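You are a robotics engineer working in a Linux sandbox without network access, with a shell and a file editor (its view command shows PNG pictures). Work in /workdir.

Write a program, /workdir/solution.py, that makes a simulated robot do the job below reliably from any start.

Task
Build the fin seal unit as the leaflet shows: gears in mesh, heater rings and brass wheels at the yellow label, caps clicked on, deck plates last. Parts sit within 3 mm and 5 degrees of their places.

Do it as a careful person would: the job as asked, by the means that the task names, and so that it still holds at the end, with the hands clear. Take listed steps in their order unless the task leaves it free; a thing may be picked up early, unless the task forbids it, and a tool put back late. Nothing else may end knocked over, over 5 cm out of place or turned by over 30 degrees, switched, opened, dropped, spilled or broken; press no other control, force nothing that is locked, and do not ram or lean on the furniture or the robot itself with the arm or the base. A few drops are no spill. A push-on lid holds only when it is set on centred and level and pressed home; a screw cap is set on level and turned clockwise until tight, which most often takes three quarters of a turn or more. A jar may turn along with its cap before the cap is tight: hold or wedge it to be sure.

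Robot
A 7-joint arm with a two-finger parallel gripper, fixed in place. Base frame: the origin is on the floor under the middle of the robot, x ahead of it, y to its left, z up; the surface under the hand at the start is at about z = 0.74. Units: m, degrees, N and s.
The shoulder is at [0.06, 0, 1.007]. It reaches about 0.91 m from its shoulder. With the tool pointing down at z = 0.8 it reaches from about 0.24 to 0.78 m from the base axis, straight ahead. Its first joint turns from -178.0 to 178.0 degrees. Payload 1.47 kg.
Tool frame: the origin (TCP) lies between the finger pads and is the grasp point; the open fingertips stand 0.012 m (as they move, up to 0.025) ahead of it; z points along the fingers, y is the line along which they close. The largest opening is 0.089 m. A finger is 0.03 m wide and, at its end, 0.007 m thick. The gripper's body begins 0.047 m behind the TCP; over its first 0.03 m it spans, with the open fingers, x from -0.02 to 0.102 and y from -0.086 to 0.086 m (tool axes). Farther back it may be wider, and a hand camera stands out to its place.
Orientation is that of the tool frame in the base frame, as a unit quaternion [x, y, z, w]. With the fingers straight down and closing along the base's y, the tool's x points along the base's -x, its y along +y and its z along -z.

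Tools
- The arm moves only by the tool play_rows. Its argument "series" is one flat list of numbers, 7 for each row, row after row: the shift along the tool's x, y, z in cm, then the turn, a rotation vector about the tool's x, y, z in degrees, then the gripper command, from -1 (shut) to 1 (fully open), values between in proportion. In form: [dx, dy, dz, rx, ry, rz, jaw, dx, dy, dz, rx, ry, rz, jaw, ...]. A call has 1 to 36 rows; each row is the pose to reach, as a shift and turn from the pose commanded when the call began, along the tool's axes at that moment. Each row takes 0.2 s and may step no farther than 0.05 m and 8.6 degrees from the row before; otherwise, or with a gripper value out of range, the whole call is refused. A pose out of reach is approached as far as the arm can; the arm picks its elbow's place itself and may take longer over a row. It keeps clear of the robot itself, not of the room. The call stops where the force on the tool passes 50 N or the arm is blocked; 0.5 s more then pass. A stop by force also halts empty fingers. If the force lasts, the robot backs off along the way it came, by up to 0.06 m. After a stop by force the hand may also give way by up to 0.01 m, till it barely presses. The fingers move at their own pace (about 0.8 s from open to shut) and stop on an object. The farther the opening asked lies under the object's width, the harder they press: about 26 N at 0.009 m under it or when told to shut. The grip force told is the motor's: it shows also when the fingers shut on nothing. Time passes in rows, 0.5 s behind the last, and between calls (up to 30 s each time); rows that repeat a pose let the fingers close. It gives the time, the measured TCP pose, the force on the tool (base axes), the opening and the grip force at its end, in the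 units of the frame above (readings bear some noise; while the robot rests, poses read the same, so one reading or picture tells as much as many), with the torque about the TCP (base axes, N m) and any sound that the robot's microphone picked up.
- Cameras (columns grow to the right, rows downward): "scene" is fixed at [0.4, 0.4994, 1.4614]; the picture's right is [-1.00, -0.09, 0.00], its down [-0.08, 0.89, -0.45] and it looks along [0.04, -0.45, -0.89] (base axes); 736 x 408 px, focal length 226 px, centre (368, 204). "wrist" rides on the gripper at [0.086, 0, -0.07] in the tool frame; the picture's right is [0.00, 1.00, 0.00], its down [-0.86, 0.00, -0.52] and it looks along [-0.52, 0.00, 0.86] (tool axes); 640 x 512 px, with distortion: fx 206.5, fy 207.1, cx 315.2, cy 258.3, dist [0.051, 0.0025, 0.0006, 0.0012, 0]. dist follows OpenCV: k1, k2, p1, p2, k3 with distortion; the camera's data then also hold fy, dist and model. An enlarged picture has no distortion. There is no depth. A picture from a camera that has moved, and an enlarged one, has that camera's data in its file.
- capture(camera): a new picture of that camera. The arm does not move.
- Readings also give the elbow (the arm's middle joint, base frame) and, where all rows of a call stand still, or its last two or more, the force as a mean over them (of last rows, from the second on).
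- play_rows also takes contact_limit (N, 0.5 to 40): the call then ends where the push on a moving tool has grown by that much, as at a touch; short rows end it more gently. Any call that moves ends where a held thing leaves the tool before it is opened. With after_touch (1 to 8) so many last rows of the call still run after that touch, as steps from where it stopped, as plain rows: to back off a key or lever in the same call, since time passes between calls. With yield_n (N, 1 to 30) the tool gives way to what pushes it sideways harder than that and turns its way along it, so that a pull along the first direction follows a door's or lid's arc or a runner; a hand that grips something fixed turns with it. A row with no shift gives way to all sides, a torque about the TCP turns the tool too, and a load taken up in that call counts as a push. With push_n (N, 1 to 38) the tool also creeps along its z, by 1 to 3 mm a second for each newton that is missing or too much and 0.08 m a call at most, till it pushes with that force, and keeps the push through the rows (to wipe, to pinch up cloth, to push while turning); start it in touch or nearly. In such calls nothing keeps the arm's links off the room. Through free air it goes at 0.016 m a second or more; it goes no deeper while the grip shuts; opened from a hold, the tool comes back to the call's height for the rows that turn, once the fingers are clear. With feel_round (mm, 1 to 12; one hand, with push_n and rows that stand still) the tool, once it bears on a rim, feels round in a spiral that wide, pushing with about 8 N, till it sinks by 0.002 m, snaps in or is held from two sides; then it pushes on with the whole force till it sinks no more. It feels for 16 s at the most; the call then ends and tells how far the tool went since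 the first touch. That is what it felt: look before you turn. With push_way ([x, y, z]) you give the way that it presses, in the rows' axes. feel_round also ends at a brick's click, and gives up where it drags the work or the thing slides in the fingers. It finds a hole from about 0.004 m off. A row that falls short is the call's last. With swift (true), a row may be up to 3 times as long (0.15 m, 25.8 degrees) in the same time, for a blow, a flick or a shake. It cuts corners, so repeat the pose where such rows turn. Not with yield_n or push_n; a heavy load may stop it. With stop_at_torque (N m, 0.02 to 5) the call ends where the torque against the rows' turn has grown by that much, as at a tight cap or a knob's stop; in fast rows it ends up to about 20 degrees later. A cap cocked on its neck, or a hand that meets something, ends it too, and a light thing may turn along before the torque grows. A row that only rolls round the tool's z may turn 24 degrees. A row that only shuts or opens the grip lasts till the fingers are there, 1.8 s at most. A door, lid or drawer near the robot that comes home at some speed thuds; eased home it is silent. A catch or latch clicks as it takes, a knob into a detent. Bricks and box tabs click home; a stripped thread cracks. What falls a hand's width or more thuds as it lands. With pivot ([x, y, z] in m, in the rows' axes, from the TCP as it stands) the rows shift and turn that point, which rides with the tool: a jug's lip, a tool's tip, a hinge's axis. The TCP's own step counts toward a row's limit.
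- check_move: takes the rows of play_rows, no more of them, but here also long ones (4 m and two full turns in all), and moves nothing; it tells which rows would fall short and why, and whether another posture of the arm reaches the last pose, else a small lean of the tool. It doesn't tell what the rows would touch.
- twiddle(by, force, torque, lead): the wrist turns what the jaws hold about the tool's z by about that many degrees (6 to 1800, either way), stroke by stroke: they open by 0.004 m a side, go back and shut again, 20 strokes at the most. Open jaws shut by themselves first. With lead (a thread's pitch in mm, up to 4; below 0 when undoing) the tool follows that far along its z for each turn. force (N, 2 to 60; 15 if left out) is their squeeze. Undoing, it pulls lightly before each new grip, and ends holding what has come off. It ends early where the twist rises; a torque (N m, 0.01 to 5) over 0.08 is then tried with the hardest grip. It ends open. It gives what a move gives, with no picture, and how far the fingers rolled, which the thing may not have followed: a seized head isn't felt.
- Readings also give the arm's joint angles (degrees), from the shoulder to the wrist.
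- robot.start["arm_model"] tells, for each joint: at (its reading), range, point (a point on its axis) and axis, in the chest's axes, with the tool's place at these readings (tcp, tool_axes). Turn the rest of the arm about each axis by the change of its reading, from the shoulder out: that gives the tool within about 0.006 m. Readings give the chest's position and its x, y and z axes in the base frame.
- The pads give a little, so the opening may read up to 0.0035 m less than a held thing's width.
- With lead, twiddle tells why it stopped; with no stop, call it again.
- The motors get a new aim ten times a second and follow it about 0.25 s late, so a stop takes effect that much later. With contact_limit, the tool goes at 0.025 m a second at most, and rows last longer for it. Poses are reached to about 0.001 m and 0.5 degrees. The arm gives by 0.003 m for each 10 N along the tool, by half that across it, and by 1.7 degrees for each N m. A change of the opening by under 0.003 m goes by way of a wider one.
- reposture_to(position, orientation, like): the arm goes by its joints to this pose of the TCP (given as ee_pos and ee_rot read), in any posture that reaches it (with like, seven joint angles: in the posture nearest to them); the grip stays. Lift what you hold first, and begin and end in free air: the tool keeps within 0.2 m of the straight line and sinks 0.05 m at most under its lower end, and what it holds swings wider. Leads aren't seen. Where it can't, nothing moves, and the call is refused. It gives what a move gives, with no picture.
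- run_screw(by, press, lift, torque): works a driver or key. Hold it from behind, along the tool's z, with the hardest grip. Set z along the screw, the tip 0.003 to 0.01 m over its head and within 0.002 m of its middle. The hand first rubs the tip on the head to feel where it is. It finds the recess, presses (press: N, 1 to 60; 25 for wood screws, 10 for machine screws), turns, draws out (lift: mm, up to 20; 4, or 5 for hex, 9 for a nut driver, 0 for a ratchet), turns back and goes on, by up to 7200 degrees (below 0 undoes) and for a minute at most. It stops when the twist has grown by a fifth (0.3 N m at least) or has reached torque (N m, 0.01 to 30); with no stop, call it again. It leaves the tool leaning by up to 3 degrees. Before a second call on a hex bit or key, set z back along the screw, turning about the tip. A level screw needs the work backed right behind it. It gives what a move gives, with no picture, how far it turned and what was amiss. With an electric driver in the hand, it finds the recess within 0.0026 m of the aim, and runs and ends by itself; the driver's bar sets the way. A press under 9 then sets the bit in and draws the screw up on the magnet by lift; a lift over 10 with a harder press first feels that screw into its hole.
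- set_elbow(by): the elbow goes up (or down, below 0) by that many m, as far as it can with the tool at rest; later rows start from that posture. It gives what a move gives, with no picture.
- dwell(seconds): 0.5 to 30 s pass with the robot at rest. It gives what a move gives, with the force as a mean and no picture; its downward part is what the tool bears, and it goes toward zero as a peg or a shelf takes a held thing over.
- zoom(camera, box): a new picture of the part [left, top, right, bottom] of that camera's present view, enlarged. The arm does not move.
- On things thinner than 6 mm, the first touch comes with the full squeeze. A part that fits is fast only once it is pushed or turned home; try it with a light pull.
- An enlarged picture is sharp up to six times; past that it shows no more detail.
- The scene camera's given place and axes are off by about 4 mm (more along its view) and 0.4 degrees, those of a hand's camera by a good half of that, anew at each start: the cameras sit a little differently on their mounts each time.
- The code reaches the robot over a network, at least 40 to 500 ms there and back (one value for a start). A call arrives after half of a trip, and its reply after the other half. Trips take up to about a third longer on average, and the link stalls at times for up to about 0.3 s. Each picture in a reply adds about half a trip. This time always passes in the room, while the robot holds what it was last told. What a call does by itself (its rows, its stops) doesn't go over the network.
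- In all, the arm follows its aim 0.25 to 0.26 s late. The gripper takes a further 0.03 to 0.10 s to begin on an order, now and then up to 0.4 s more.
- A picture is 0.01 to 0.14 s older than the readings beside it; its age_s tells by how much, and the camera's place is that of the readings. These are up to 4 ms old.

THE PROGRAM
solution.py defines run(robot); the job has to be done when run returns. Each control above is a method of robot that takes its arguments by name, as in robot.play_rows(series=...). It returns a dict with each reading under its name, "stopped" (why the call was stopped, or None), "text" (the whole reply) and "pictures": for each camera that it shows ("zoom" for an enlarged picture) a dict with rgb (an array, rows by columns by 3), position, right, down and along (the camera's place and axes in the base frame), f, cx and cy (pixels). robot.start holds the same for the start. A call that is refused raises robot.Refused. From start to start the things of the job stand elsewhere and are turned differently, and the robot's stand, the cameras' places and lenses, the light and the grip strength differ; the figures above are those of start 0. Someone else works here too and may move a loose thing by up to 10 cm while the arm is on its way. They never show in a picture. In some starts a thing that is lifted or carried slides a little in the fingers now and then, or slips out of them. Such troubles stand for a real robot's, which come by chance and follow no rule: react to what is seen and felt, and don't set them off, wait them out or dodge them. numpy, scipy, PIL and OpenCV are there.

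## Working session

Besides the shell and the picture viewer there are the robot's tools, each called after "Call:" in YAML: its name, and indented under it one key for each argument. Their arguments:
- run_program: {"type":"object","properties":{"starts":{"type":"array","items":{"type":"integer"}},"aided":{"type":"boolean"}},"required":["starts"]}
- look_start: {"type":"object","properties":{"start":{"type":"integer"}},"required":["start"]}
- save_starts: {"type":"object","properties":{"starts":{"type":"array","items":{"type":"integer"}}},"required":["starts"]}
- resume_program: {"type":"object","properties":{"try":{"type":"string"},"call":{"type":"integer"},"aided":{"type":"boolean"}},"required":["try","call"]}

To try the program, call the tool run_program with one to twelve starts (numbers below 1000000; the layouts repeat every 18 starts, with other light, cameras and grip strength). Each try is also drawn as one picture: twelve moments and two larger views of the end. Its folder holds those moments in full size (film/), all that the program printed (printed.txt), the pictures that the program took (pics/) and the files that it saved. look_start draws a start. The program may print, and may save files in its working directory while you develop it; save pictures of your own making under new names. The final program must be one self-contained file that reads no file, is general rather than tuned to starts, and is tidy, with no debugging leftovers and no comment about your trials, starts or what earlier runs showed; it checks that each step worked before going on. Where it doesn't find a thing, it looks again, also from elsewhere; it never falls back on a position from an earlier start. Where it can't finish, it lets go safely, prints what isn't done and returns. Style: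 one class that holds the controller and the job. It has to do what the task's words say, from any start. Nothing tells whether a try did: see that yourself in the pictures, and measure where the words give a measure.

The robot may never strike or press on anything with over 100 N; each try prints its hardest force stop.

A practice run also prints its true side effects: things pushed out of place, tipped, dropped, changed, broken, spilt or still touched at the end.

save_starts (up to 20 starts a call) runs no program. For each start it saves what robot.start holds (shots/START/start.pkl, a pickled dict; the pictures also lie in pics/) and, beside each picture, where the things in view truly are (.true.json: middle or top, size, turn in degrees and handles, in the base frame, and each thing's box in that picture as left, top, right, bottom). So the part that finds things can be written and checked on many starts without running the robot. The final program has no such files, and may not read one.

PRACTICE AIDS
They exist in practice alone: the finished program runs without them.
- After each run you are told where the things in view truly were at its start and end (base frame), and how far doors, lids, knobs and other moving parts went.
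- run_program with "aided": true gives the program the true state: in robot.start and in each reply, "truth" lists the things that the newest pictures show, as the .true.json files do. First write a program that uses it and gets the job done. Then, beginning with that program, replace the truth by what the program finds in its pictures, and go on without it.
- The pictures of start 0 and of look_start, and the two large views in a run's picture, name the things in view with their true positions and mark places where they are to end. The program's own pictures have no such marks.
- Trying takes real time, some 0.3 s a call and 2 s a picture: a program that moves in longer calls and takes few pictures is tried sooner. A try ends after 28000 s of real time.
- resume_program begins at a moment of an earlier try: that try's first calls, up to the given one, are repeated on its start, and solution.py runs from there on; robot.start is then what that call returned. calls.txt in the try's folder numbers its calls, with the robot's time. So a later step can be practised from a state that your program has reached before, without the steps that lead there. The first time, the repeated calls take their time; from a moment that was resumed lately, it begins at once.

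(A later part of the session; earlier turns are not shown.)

View /workdir/pics/a.png

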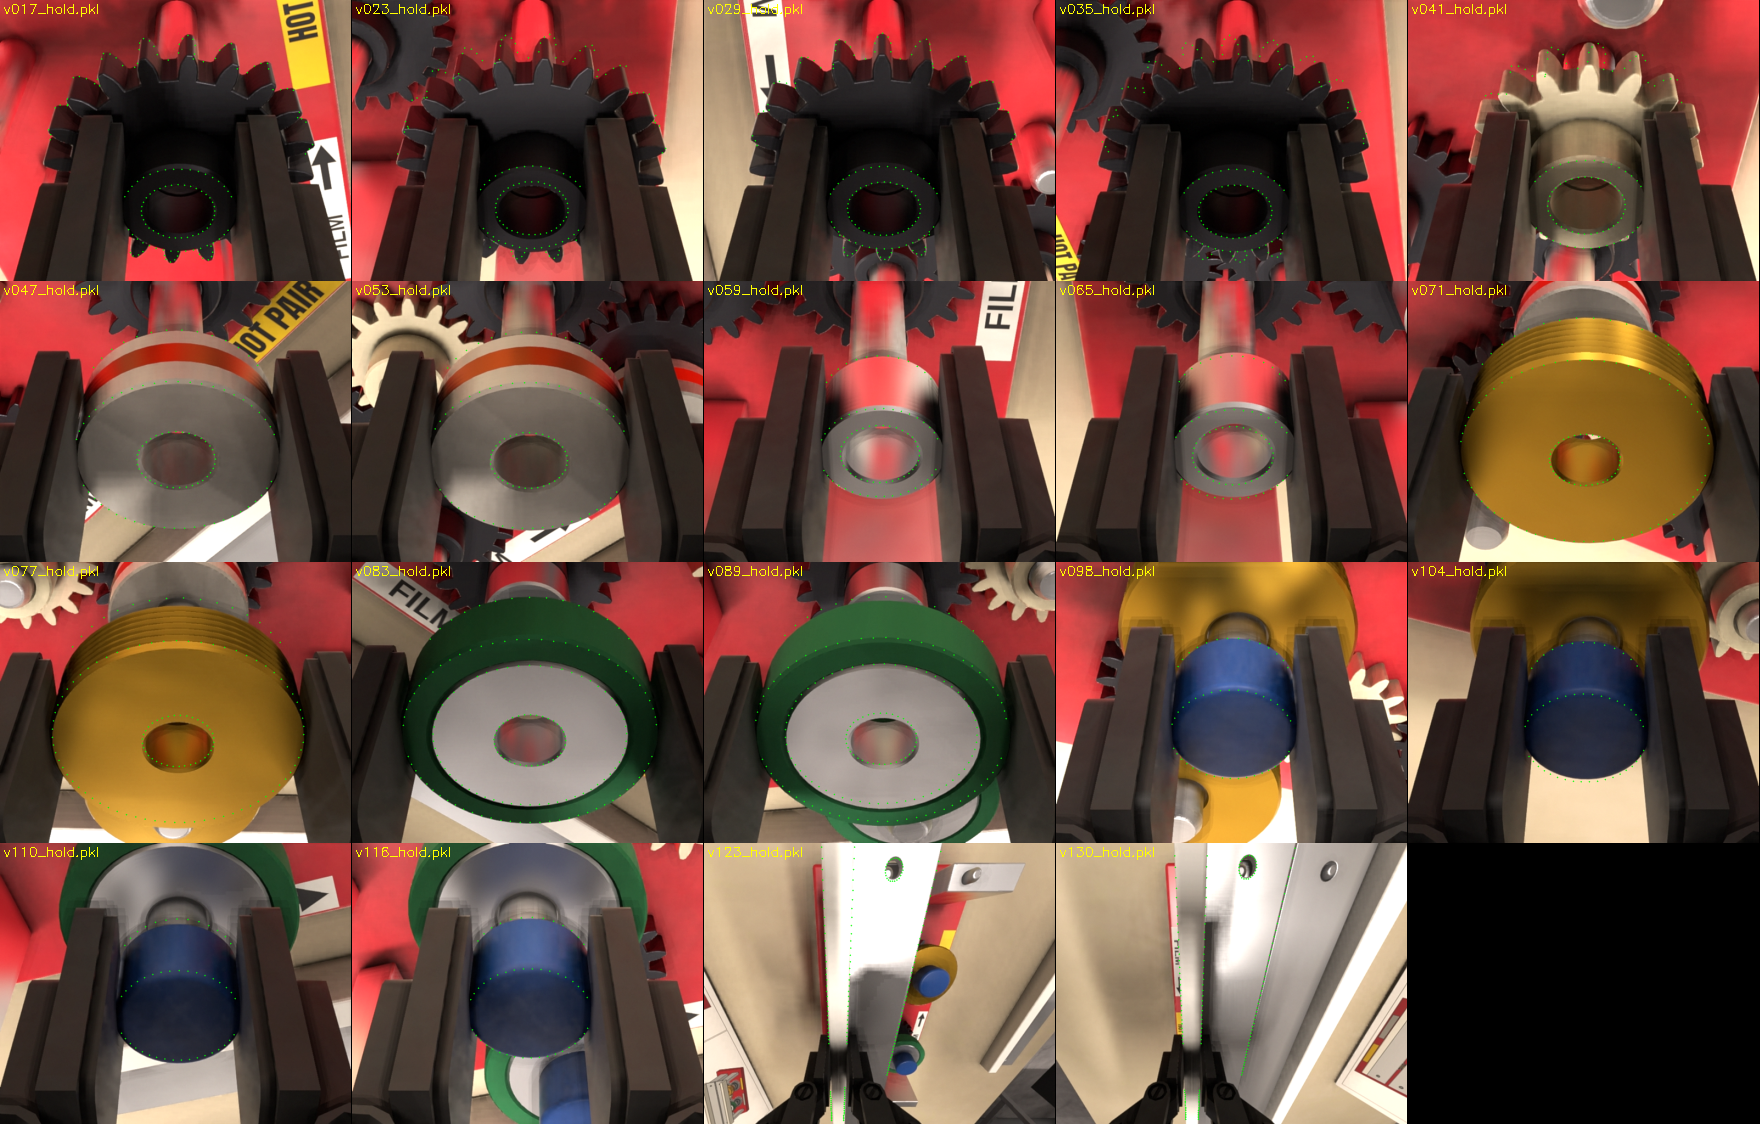

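```bash
cd /workdir; wc -l dev/src.py; sed -n 1,420p dev/src.py
```

```text
974 dev/src.py
"""Builds the fin seal unit: gears, idler, rings and spacers, wheels, caps and deck plates."""
import itertools
from collections import namedtuple

import cv2
import numpy as np
from scipy.spatial.transform import Rotation

MM = 1e-3
UP = np.array([0.0, 0.0, 1.0])

# A frame is a place and an orientation. A part's frame lies in the middle of its underside.
Frame = namedtuple("Frame", "pos rot")

# grip: width between the fingers; floor: height of the part's surface under the fingertips;
# band: radii of the face whose colour tells the kind; rims: radii of the edges on its top.
Kind = namedtuple("Kind", "radius height grip floor band rims teeth root", defaults=(0, 0.0))
KINDS = {
    "steel gear": Kind(0.0271, 0.019, 0.022, 0.0073, (0.008, 0.021), (0.0105, 0.0068), 20, 0.02165),
    "idler": Kind(0.0221, 0.019, 0.022, 0.0073, (0.009, 0.016), (0.0105, 0.0068), 16, 0.01675),
    "heater ring": Kind(0.0175, 0.014, 0.035, 0.0, (0.008, 0.0165), (0.0172, 0.0066)),
    "spacer": Kind(0.011, 0.014, 0.022, 0.0, (0.0073, 0.0102), (0.01045, 0.0068)),
    "brass wheel": Kind(0.0245, 0.013, 0.049, 0.0, (0.009, 0.023), (0.0238, 0.0068)),
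    "green wheel": Kind(0.0245, 0.013, 0.049, 0.0, (0.0195, 0.0235), (0.024, 0.01835, 0.0068)),
    "cap": Kind(0.011, 0.0135, 0.022, 0.0, (0.0, 0.0095), (0.0105,)),
    "deck plate": Kind(0.12, 0.0203, 0.012, 0.0054, (), ()),
}

# The base's x runs along its length, toward the yellow label's end; the labels lie at -y.
BASE_HALF = (0.125, 0.068)
BASE_TOP, STUB_TOP, SHAFT_TOP, POST_TOP, PIN_TOP = 0.017, 0.040, 0.072, 0.080, 0.0866
POST_X, POST_Y = (0.0984, 0.1096), (0.0136, 0.0494)
PIN = (0.104, 0.022)
LABELS, LABEL_Y = ((-0.0801, -0.0099), (0.012, 0.078)), (-0.0658, -0.0544)
HOT = ((0.045, -0.025), (0.045, 0.025))
COLD = ((-0.045, -0.025), (-0.045, 0.025))
STUB = (0.0, 0.025)

# A deck plate's x runs along its length; the rail lies at +y.
PLATE_HALF = (0.118, 0.025)
RAIL_Y, HOLE_Y, HOLE_RADIUS = (0.013, 0.0247), -0.00606, 0.00386

# The places in the leaflet's order: kind, place on the base, turn in degrees.
Slot = namedtuple("Slot", "name xy z turn")
SLOTS = (
    [Slot("steel gear", xy, BASE_TOP, 9 * (xy[1] > 0)) for xy in HOT + COLD]
    + [Slot("idler", STUB, BASE_TOP, 0)]
    + [Slot("heater ring", xy, 0.036, 0) for xy in HOT]
    + [Slot("spacer", xy, 0.036, 0) for xy in COLD]
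    + [Slot("brass wheel", xy, 0.050, 0) for xy in HOT]
    + [Slot("green wheel", xy, 0.050, 0) for xy in COLD]
    + [Slot("cap", xy, 0.063, 0) for xy in HOT + COLD]
    + [Slot("deck plate", (0.0, side * (PIN[1] - HOLE_Y)), POST_TOP, 90 - 90 * side) for side in (1, -1)]
)

FULL_OPENING = 0.0889
WRIST_BACK, WRIST_SIDE, ARM_LENGTH = 0.247, 0.076, 0.638
WRIST_TURN = 165
TRAVEL_HEIGHT = 0.14
MAP_STEP, MAP_SIZE = 0.004, 520


class Trouble(Exception):
    """A step did not work; it may be tried again."""


class FinSealBuilder:
    """The arm's controller, the camera's work and the job itself."""

    def __init__(self, robot):
        self.robot = robot
        self.state = start = robot.start
        self.aim = self.measured()
        self.opening = FULL_OPENING
        self.shoulder = np.add(start["chest position"], start["arm_model"]["point"][1])
        self.lens = start["pictures"]["wrist"]
        self.eye = np.array([0.086, 0.0, -0.0706])
        self.eye_axes = np.array([[0, 1, 0], [-0.8557, 0, -0.5175], [-0.5175, 0, 0.8557]])
        self.mount = np.zeros(6)
        self.tone = np.array([0.11, 0.2])
        self.table = 0.74
        self.map_corner = self.shoulder[:2] - MAP_STEP * MAP_SIZE / 2
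        self.bare = np.zeros((MAP_SIZE, MAP_SIZE), bool)
        self.leaflet = np.zeros((0, 3))
        self.base = None
        self.loose = []
        self.done = []
        self.held = None
        self.shots = 0  #D
        self.log = open("log.txt", "w")  #D

    def note(self, *words):  #D
        with np.printoptions(precision=2, suppress=True, linewidth=200):  #D
            print(f"[{self.state['time_s']:.0f}s p{self.shots}]", *[round(w, 3) if isinstance(w, float) else w for w in words], file=self.log, flush=True)  #D

    def keep(self, tag, picture, **more):  #D
        import pickle  #D
        pickle.dump(dict(picture=picture, mount=self.mount, table=self.table, base=self.base and tuple(self.base), tool=tuple(self.measured()), width=self.state["width"], **more), open(f"v{self.shots:03d}_{tag}.pkl", "wb"))  #D

    # ---------------------------------------------------------------- geometry

    @staticmethod
    def wrap(angle, period=360.0):
        return (angle + period / 2) % period - period / 2

    @staticmethod
    def ramp(x, zero, one):
        return np.clip((x - zero) / (one - zero), 0, 1).astype(np.float32)

    @staticmethod
    def spin(degrees):
        return Rotation.from_euler("z", degrees, degrees=True)

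    @staticmethod
    def yaw(rot):
        """Where a frame's x points, read from its y, which stays level."""
        x, y, _ = rot.apply([0, 1, 0])
        return np.degrees(np.arctan2(y, x)) + (90 if rot.apply(UP)[2] < 0 else -90)

    @staticmethod
    def place(frame, points):
        return frame.rot.apply(points) + frame.pos

    @staticmethod
    def local(frame, points):
        return frame.rot.inv().apply(np.subtract(points, frame.pos))

    def chain(self, outer, inner):
        return Frame(self.place(outer, inner.pos), outer.rot * inner.rot)

    def invert(self, frame):
        return Frame(self.local(frame, np.zeros(3)), frame.rot.inv())

    def flat(self, xy, yaw=0.0):
        """The frame of a thing that lies on the table."""
        return Frame(np.array([xy[0], xy[1], self.table]), self.spin(yaw))

    def downward(self, heading, tilt=0.0):
        """Fingers down, the camera on the side of heading, the fingers leaning that way by tilt."""
        return self.spin(heading) * Rotation.from_euler("XY", [180, tilt], degrees=True)

    def polar(self, pos):
        x, y = np.subtract(pos[:2], self.shoulder[:2])
        return np.hypot(x, y), np.degrees(np.arctan2(y, x))

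    def around(self, radius, bearing, z):
        return np.r_[self.shoulder[:2], z] + self.spin(bearing).apply([radius, 0, 0])

    @staticmethod
    def circle(x, y, z, radius, count=24):
        """Points of an edge, each with the edge's direction."""
        a = np.arange(count) * 2 * np.pi / count
        return np.c_[x + radius * np.cos(a), y + radius * np.sin(a), z + 0 * a, -np.sin(a), np.cos(a), 0 * a]

    @staticmethod
    def rectangle(xs, ys, z, spacing):
        (x0, x1), (y0, y1) = sorted(xs), sorted(ys)
        corners = np.array([[x0, y0, z], [x1, y0, z], [x1, y1, z], [x0, y1, z]])
        sides = []
        for a, b in zip(corners, np.roll(corners, -1, 0)):
            length = np.linalg.norm(b - a)
            count = max(3, int(length / spacing))
            share = (np.arange(count)[:, None] + 0.7) / (count + 0.4)
            sides.append(np.hstack([a + share * (b - a), np.tile((b - a) / length, (count, 1))]))
        return np.vstack(sides)

    # ---------------------------------------------------------------- the hand's room

    @staticmethod
    def fingertip(opening):
        """How far the fingertips stand ahead of the TCP; they swing on 55 mm links."""
        return np.sqrt(0.055 ** 2 - (opening / 2 - 0.009) ** 2) - 0.03

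    def hand_gaps(self, tool, opening, points):
        """Each point's distance from each block of the hand, from the fingertips up."""
        tip, half = self.fingertip(opening), opening / 2
        blocks = np.array([
            [-0.015, half, tip - 0.012, 0.015, half + 0.008, tip],
            [-0.015, half, tip - 0.038, 0.015, half + 0.012, tip - 0.012],
            [-0.018, half, tip - 0.048, 0.018, half + 0.020, tip - 0.038],
            [-0.020, -1.0, -0.077, 0.020, half + 0.042, tip - 0.048],
            [-0.030, -1.0, -0.140, 0.105, 0.045, -0.047],
            [-0.055, -1.0, -0.300, 0.055, 0.055, -0.085]])
        p = self.local(tool, points)
        p[:, 1] = np.abs(p[:, 1])
        out = np.maximum(blocks[:, :3] - p[:, None], p[:, None] - blocks[:, 3:])
        return np.linalg.norm(np.maximum(out, 0), axis=2) + np.minimum(out.max(2), 0)

    def clearance(self, tool, opening, obstacles):
        """The hand's least distance from the obstacles, less a margin that grows up the hand."""
        near = obstacles[np.linalg.norm(obstacles[:, :2] - tool.pos[:2], axis=1) < 0.25]
        margins = np.array([0, 0, 0.001, 0.003, 0.008, 0.008])
        return (self.hand_gaps(tool, opening, near) - margins).min() if len(near) else 1.0

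    def outline(self, name):
        """Points along the upper edges of a part."""
        kind = KINDS[name]
        if name == "deck plate":
            length = (-PLATE_HALF[0], PLATE_HALF[0])
            edges = [self.rectangle(length, (-PLATE_HALF[1], PLATE_HALF[1]), kind.floor, 6 * MM),
                     self.rectangle(length, RAIL_Y, kind.height, 6 * MM)]
        else:
            edges = [self.circle(0, 0, kind.floor or kind.height, kind.radius, 32),
                     self.circle(0, 0, kind.height, kind.grip / 2, 12)]
        return np.vstack(edges)[:, :3]

    def obstacles(self, without=None):
        """Points on the leaflet, the unit and the loose parts."""
        unit = [self.rectangle(*[(-h, h) for h in BASE_HALF], BASE_TOP, 6 * MM),
                self.circle(*STUB, STUB_TOP, 6 * MM, 12)]
        unit += [self.circle(*xy, SHAFT_TOP, 6 * MM, 12) for xy in HOT + COLD]
        for sx, sy in itertools.product((-1, 1), repeat=2):
            unit += [self.rectangle(np.multiply(sx, POST_X), np.multiply(sy, POST_Y), POST_TOP, 4 * MM),
                     self.circle(sx * PIN[0], sy * PIN[1], PIN_TOP, 3 * MM, 6)]
        points = [self.leaflet, self.place(self.base, np.vstack(unit)[:, :3])]
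        points += [self.place(self.seat(slot), self.outline(slot.name)) for slot in self.done
                   if not isinstance(without, Slot) or slot.xy != without.xy]
        points += [self.place(part["frame"], self.outline(part["name"]))
                   for part in self.loose if part is not without]
        return np.vstack(points)

    def spare_reach(self, tool):
        """How much farther the arm could stretch at this pose."""
        axis = tool.rot.apply(UP)
        flange = tool.pos - WRIST_BACK * axis - self.shoulder
        side = flange - axis * (flange @ axis)
        return ARM_LENGTH - np.linalg.norm(flange - WRIST_SIDE * side / np.linalg.norm(side))

    def in_reach(self, tool):
        """The pose, drawn toward the robot as far as needed."""
        radius, bearing = self.polar(tool.pos)
        while self.spare_reach(tool) < 0 and radius > 0.3:
            radius -= 2 * MM
            tool = Frame(self.around(radius, bearing, tool.pos[2]), tool.rot)
        return tool

    def wrist_turn(self, tool):
        return self.wrap(self.yaw(tool.rot) - self.polar(tool.pos)[1])

    # ---------------------------------------------------------------- motion

    def measured(self):
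        return Frame(np.array(self.state["ee_pos"], float), Rotation.from_quat(self.state["ee_rot"]))

    def play(self, poses, **options):
        """Runs through the poses; tells whether the last one was reached."""
        for first in range(0, len(poses), 20):
            batch, series = poses[first:first + 20], []
            for pose in batch:
                turn = (self.aim.rot.inv() * pose.rot).as_rotvec(degrees=True)
                series += [*100 * self.local(self.aim, pose.pos), *turn, 2 * self.opening / FULL_OPENING - 1]
            self.state = self.robot.play_rows(series=[float(x) for x in series], **options)
            if self.state["stopped"]:
                self.note("   stopped:", self.state["stopped"][:150], "F", self.state["wrist_force"], self.state["joint angles"])  #D
                now, way = self.measured(), batch[-1].pos - self.aim.pos
                if "contact_limit" in options and way.any():
                    along = (now.pos - self.aim.pos) @ way / (way @ way)
                    self.aim = Frame(self.aim.pos + along * way, self.aim.rot)
                else:
                    self.aim = now
                return False
            self.aim = batch[-1]
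        return True

    def line(self, goal, step=0.03, **options):
        """Goes straight to the pose."""
        shift, turn = goal.pos - self.aim.pos, (goal.rot * self.aim.rot.inv()).as_rotvec()
        count = 1 + int(max(np.linalg.norm(shift) / step, np.degrees(np.linalg.norm(turn)) / 7))
        return self.play([Frame(self.aim.pos + s * shift, Rotation.from_rotvec(s * turn) * self.aim.rot)
                          for s in np.arange(1, count + 1) / count], **options)

    def rise(self, by, **options):
        return self.line(Frame(self.aim.pos + by * UP, self.aim.rot), **options)

    def settle(self, goal, within=0.3 * MM, **options):
        """Brings the measured pose, and not only the commanded one, to the goal."""
        for _ in range(4):
            now = self.measured()
            shift, turn = goal.pos - now.pos, goal.rot * now.rot.inv()
            if np.linalg.norm(shift) < within and np.degrees(turn.magnitude()) < 0.3:
                break
            if not self.line(Frame(self.aim.pos + shift, turn * self.aim.rot), **options):
                return False
        return True

    def set_fingers(self, opening):
        self.opening = opening
        self.play([self.aim])

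    def posture(self, goal):
        """Goes by the joints, to the posture with the elbow up."""
        like = [self.polar(goal.pos)[1], 0, 0, 100, 0, 80, -self.wrist_turn(goal)]
        self.state = self.robot.reposture_to(position=goal.pos.tolist(), orientation=goal.rot.as_quat().tolist(),
                                             like=[float(a) for a in like])
        self.aim = self.measured() if self.state["stopped"] else goal
        self.note("   posture", self.state["stopped"], self.state["joint angles"])  #D

    def arc(self, start, goal):
        """Poses from start to goal round the robot, within the wrist's range."""
        a, b = (np.r_[self.polar(f.pos), f.pos[2], self.wrist_turn(f),
                      np.degrees(np.arcsin(f.rot.apply([1, 0, 0])[2]))] for f in (start, goal))
        change = b - a
        length = np.linalg.norm([change[0], np.radians(change[1]) * max(a[0], b[0]), change[2]])
        count = 1 + int(max(length / 0.04, np.hypot(change[1] + change[3], change[4]) / 7.5))
        way = [a + change * i / count for i in range(1, count)]
        return [self.in_reach(Frame(self.around(r, bearing, z), self.downward(bearing + turn, tilt)))
                for r, bearing, z, turn, tilt in way] + [goal]

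    def travel(self, goal):
        """Goes over everything on the table, and in front of the leaflet, to a pose as high."""
        lack = self.table + TRAVEL_HEIGHT - self.aim.pos[2]
        if lack > 5 * MM and not self.rise(lack):
            raise Trouble("the way up was cut short")
        path = self.arc(self.aim, goal)
        if min(self.clearance(pose, self.opening, self.leaflet) for pose in path) < 0.01:
            near, far = (Frame(self.around(min(self.polar(f.pos)[0], 0.54), self.polar(f.pos)[1], f.pos[2]), f.rot)
                         for f in (self.aim, goal))
            path = self.arc(self.aim, near) + self.arc(near, far) + self.arc(far, goal)
        if not self.play(path):
            raise Trouble("the way was cut short")
        if abs(self.state["joint angles"][2]) > 12 and self.held is None:
            self.posture(goal)

    # ---------------------------------------------------------------- pictures

    def look(self, points, lowest_row=512, tag="look"):
        """An enlarged picture from the hand's camera that takes in the points."""
        seen = (self.local(self.measured(), points) - self.eye) @ self.eye_axes.T
        xy = seen[:, :2] / np.maximum(seen[:, 2:], 0.3 * np.linalg.norm(seen, axis=1, keepdims=True))
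        square = (xy ** 2).sum(1, keepdims=True)
        uv = (self.lens["f"] * xy * (1 + self.lens["dist"][0] * square) + [self.lens["cx"], self.lens["cy"]])
        uv = np.clip(uv, [90, 10], [540, lowest_row])
        middle, half = (uv.min(0) + uv.max(0)) / 2, max(44, *np.ptp(uv, axis=0) * [0.4, 0.5])
        bottom = min(max(middle[1] + half, 2 * half), lowest_row)
        box = [middle[0] - 1.25 * half, max(bottom - 2 * half, 0), middle[0] + 1.25 * half, bottom]
        picture = self.robot.zoom(camera="wrist", box=[int(np.clip(x, 0, 640)) for x in box])["pictures"]["zoom"]
        self.shots += 1  #D
        self.keep(tag, picture, held=self.held and (self.held[0], tuple(self.held[1])))  #D
        return self.prepare(picture)

    def prepare(self, picture):
        u, _, vt = np.linalg.svd(np.array([picture["right"], picture["down"], picture["along"]], float))
        rgb = np.asarray(picture["rgb"], np.float32)
        log = cv2.GaussianBlur(np.log(rgb + 30), (0, 0), 0.9)
        gx, gy = (cv2.Sobel(log, cv2.CV_32F, dx, 1 - dx) / 8 for dx in (1, 0))
        return {"rgb": cv2.GaussianBlur(rgb, (0, 0), 0.7), "axes": u @ vt, "f": picture["f"],
                "position": np.array(picture["position"], float),
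                "centre": np.array([picture["cx"], picture["cy"]]) - 0.5,
                "slopes": np.dstack([(gx * gx).mean(2), (gx * gy).mean(2), (gy * gy).mean(2)]),
                "tool": self.measured(), "opening": self.state["width"]}

    def camera(self, view, mount=None):
        """The view's 3 x 4 projection, with the camera's true seat on its mount."""
        mount = self.mount if mount is None else mount
        lens = np.array([[view["f"], 0, view["centre"][0]], [0, view["f"], view["centre"][1]], [0, 0, 1]])
        place = np.c_[view["axes"], -view["axes"] @ view["position"] - mount[3:]]
        return lens @ cv2.Rodrigues(mount[:3])[0] @ place

    def project(self, view, points, mount=None):
        matrix = self.camera(view, mount)
        seen = points @ matrix[:, :3].T + matrix[:, 3]
        return seen[..., :2] / np.maximum(seen[..., 2:], 1e-3)

    @staticmethod
    def sample(image, uv):
        flat = np.clip(uv, -99, 9999).astype(np.float32).reshape(-1, uv.shape[-2], 2)
        return cv2.remap(image, flat, None, cv2.INTER_LINEAR).reshape(uv.shape[:-1] + image.shape[2:])

    def top_view(self, view, corner, size, step, z):
        """The picture redrawn on the level plane at z, as maps of how much each cell looks like each thing."""
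        plane = np.array([[step, 0, corner[0]], [0, step, corner[1]], [0, 0, z], [0, 0, 1]])
        matrix = self.camera(view) @ plane
        flags = cv2.INTER_LINEAR | cv2.WARP_INVERSE_MAP
        rgb = cv2.warpPerspective(view["rgb"], matrix, (size, size), flags=flags)
        seen = cv2.warpPerspective(np.ones(view["rgb"].shape[:2], np.float32), matrix, (size, size), flags=flags)
        ahead = np.add.outer(matrix[2, 1] * np.arange(size), matrix[2, 0] * np.arange(size)) + matrix[2, 2]
        return self.colours(rgb, (seen > 0.99) & (ahead > 0), step)

    def colours(self, rgb, seen, step):
        """Sorts colours by how they differ from the table's, which takes out the light's cast."""
        log = np.log(rgb + 8)
        hue = np.dstack([log[..., 0] - log[..., 1], log[..., 1] - log[..., 2]])
        tone = self.tone
        for spread in (0.09, 0.04):
            off = np.abs(hue - tone)
            plain = seen & (off[..., 0] < spread) & (off[..., 1] < spread) & (rgb[..., 1] > 35)
            if plain.sum() > 0.05 * seen.sum():
                tone = np.median(hue[plain][::7], axis=0)
        red, yellow = hue[..., 0] - tone[0], hue[..., 1] - tone[1]
        usual = np.median(rgb[..., 1][plain][::7]) if plain.any() else 120.0
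        plain, window = plain.astype(np.float32), (int(0.07 / step) | 1,) * 2
        light = (rgb[..., 1] * (cv2.blur(plain, window) + 0.02)
                 / (cv2.blur(plain * rgb[..., 1], window) + 0.02 * usual))
        ramp = self.ramp
        dull = ramp(abs(red + 0.04), 0.2, 0.14) * ramp(yellow, -0.45, -0.35) * ramp(yellow, 0.2, 0.1)
        glare = ramp(light, 1.3, 1.5)
        grey = np.maximum(ramp(yellow, -0.04, -0.09), glare) * dull
        tan = ramp(abs(red), 0.08, 0.05) * ramp(abs(yellow), 0.09, 0.055)
        gold = ramp(yellow, 0.25, 0.5) * ramp(red, -0.25, -0.15)
        maps = {"seen": 1.0, "light": np.log(light + 0.05), "table": tan * (1 - glare),
                "base": ramp(red, 0.1, 0.25) * (1 - gold), "label": gold,
                "steel gear": grey * ramp(light, 1.0, 0.8),
                "idler": tan * ramp(light, 0.95, 1.15),
                "heater ring": grey * ramp(light, 0.8, 1.1),
                "spacer": grey,
                "brass wheel": np.maximum(gold, 0.9 * glare),
                "green wheel": ramp(red, -0.12, -0.3) * ramp(yellow, -0.25, -0.1),
                "cap": ramp(yellow, -0.4, -0.6),
                "deck plate": grey * ramp(light, 0.55, 0.8)}
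        return {name: (m * seen).astype(np.float32) for name, m in maps.items()}

    # ---------------------------------------------------------------- finding things

    def round_parts(self, view, centre, half):
        """The round parts that lie on the table within half of the centre."""
        step, corner = 1.25 * MM, np.asarray(centre[:2]) - half
        maps = self.top_view(view, corner, int(2 * half / step), step, self.table + 0.012)
        foot, above = view["position"][:2], view["position"][2] - self.table
        reach = np.hypot(*np.mgrid[-28:29, -28:29]) * step
        found = []
```

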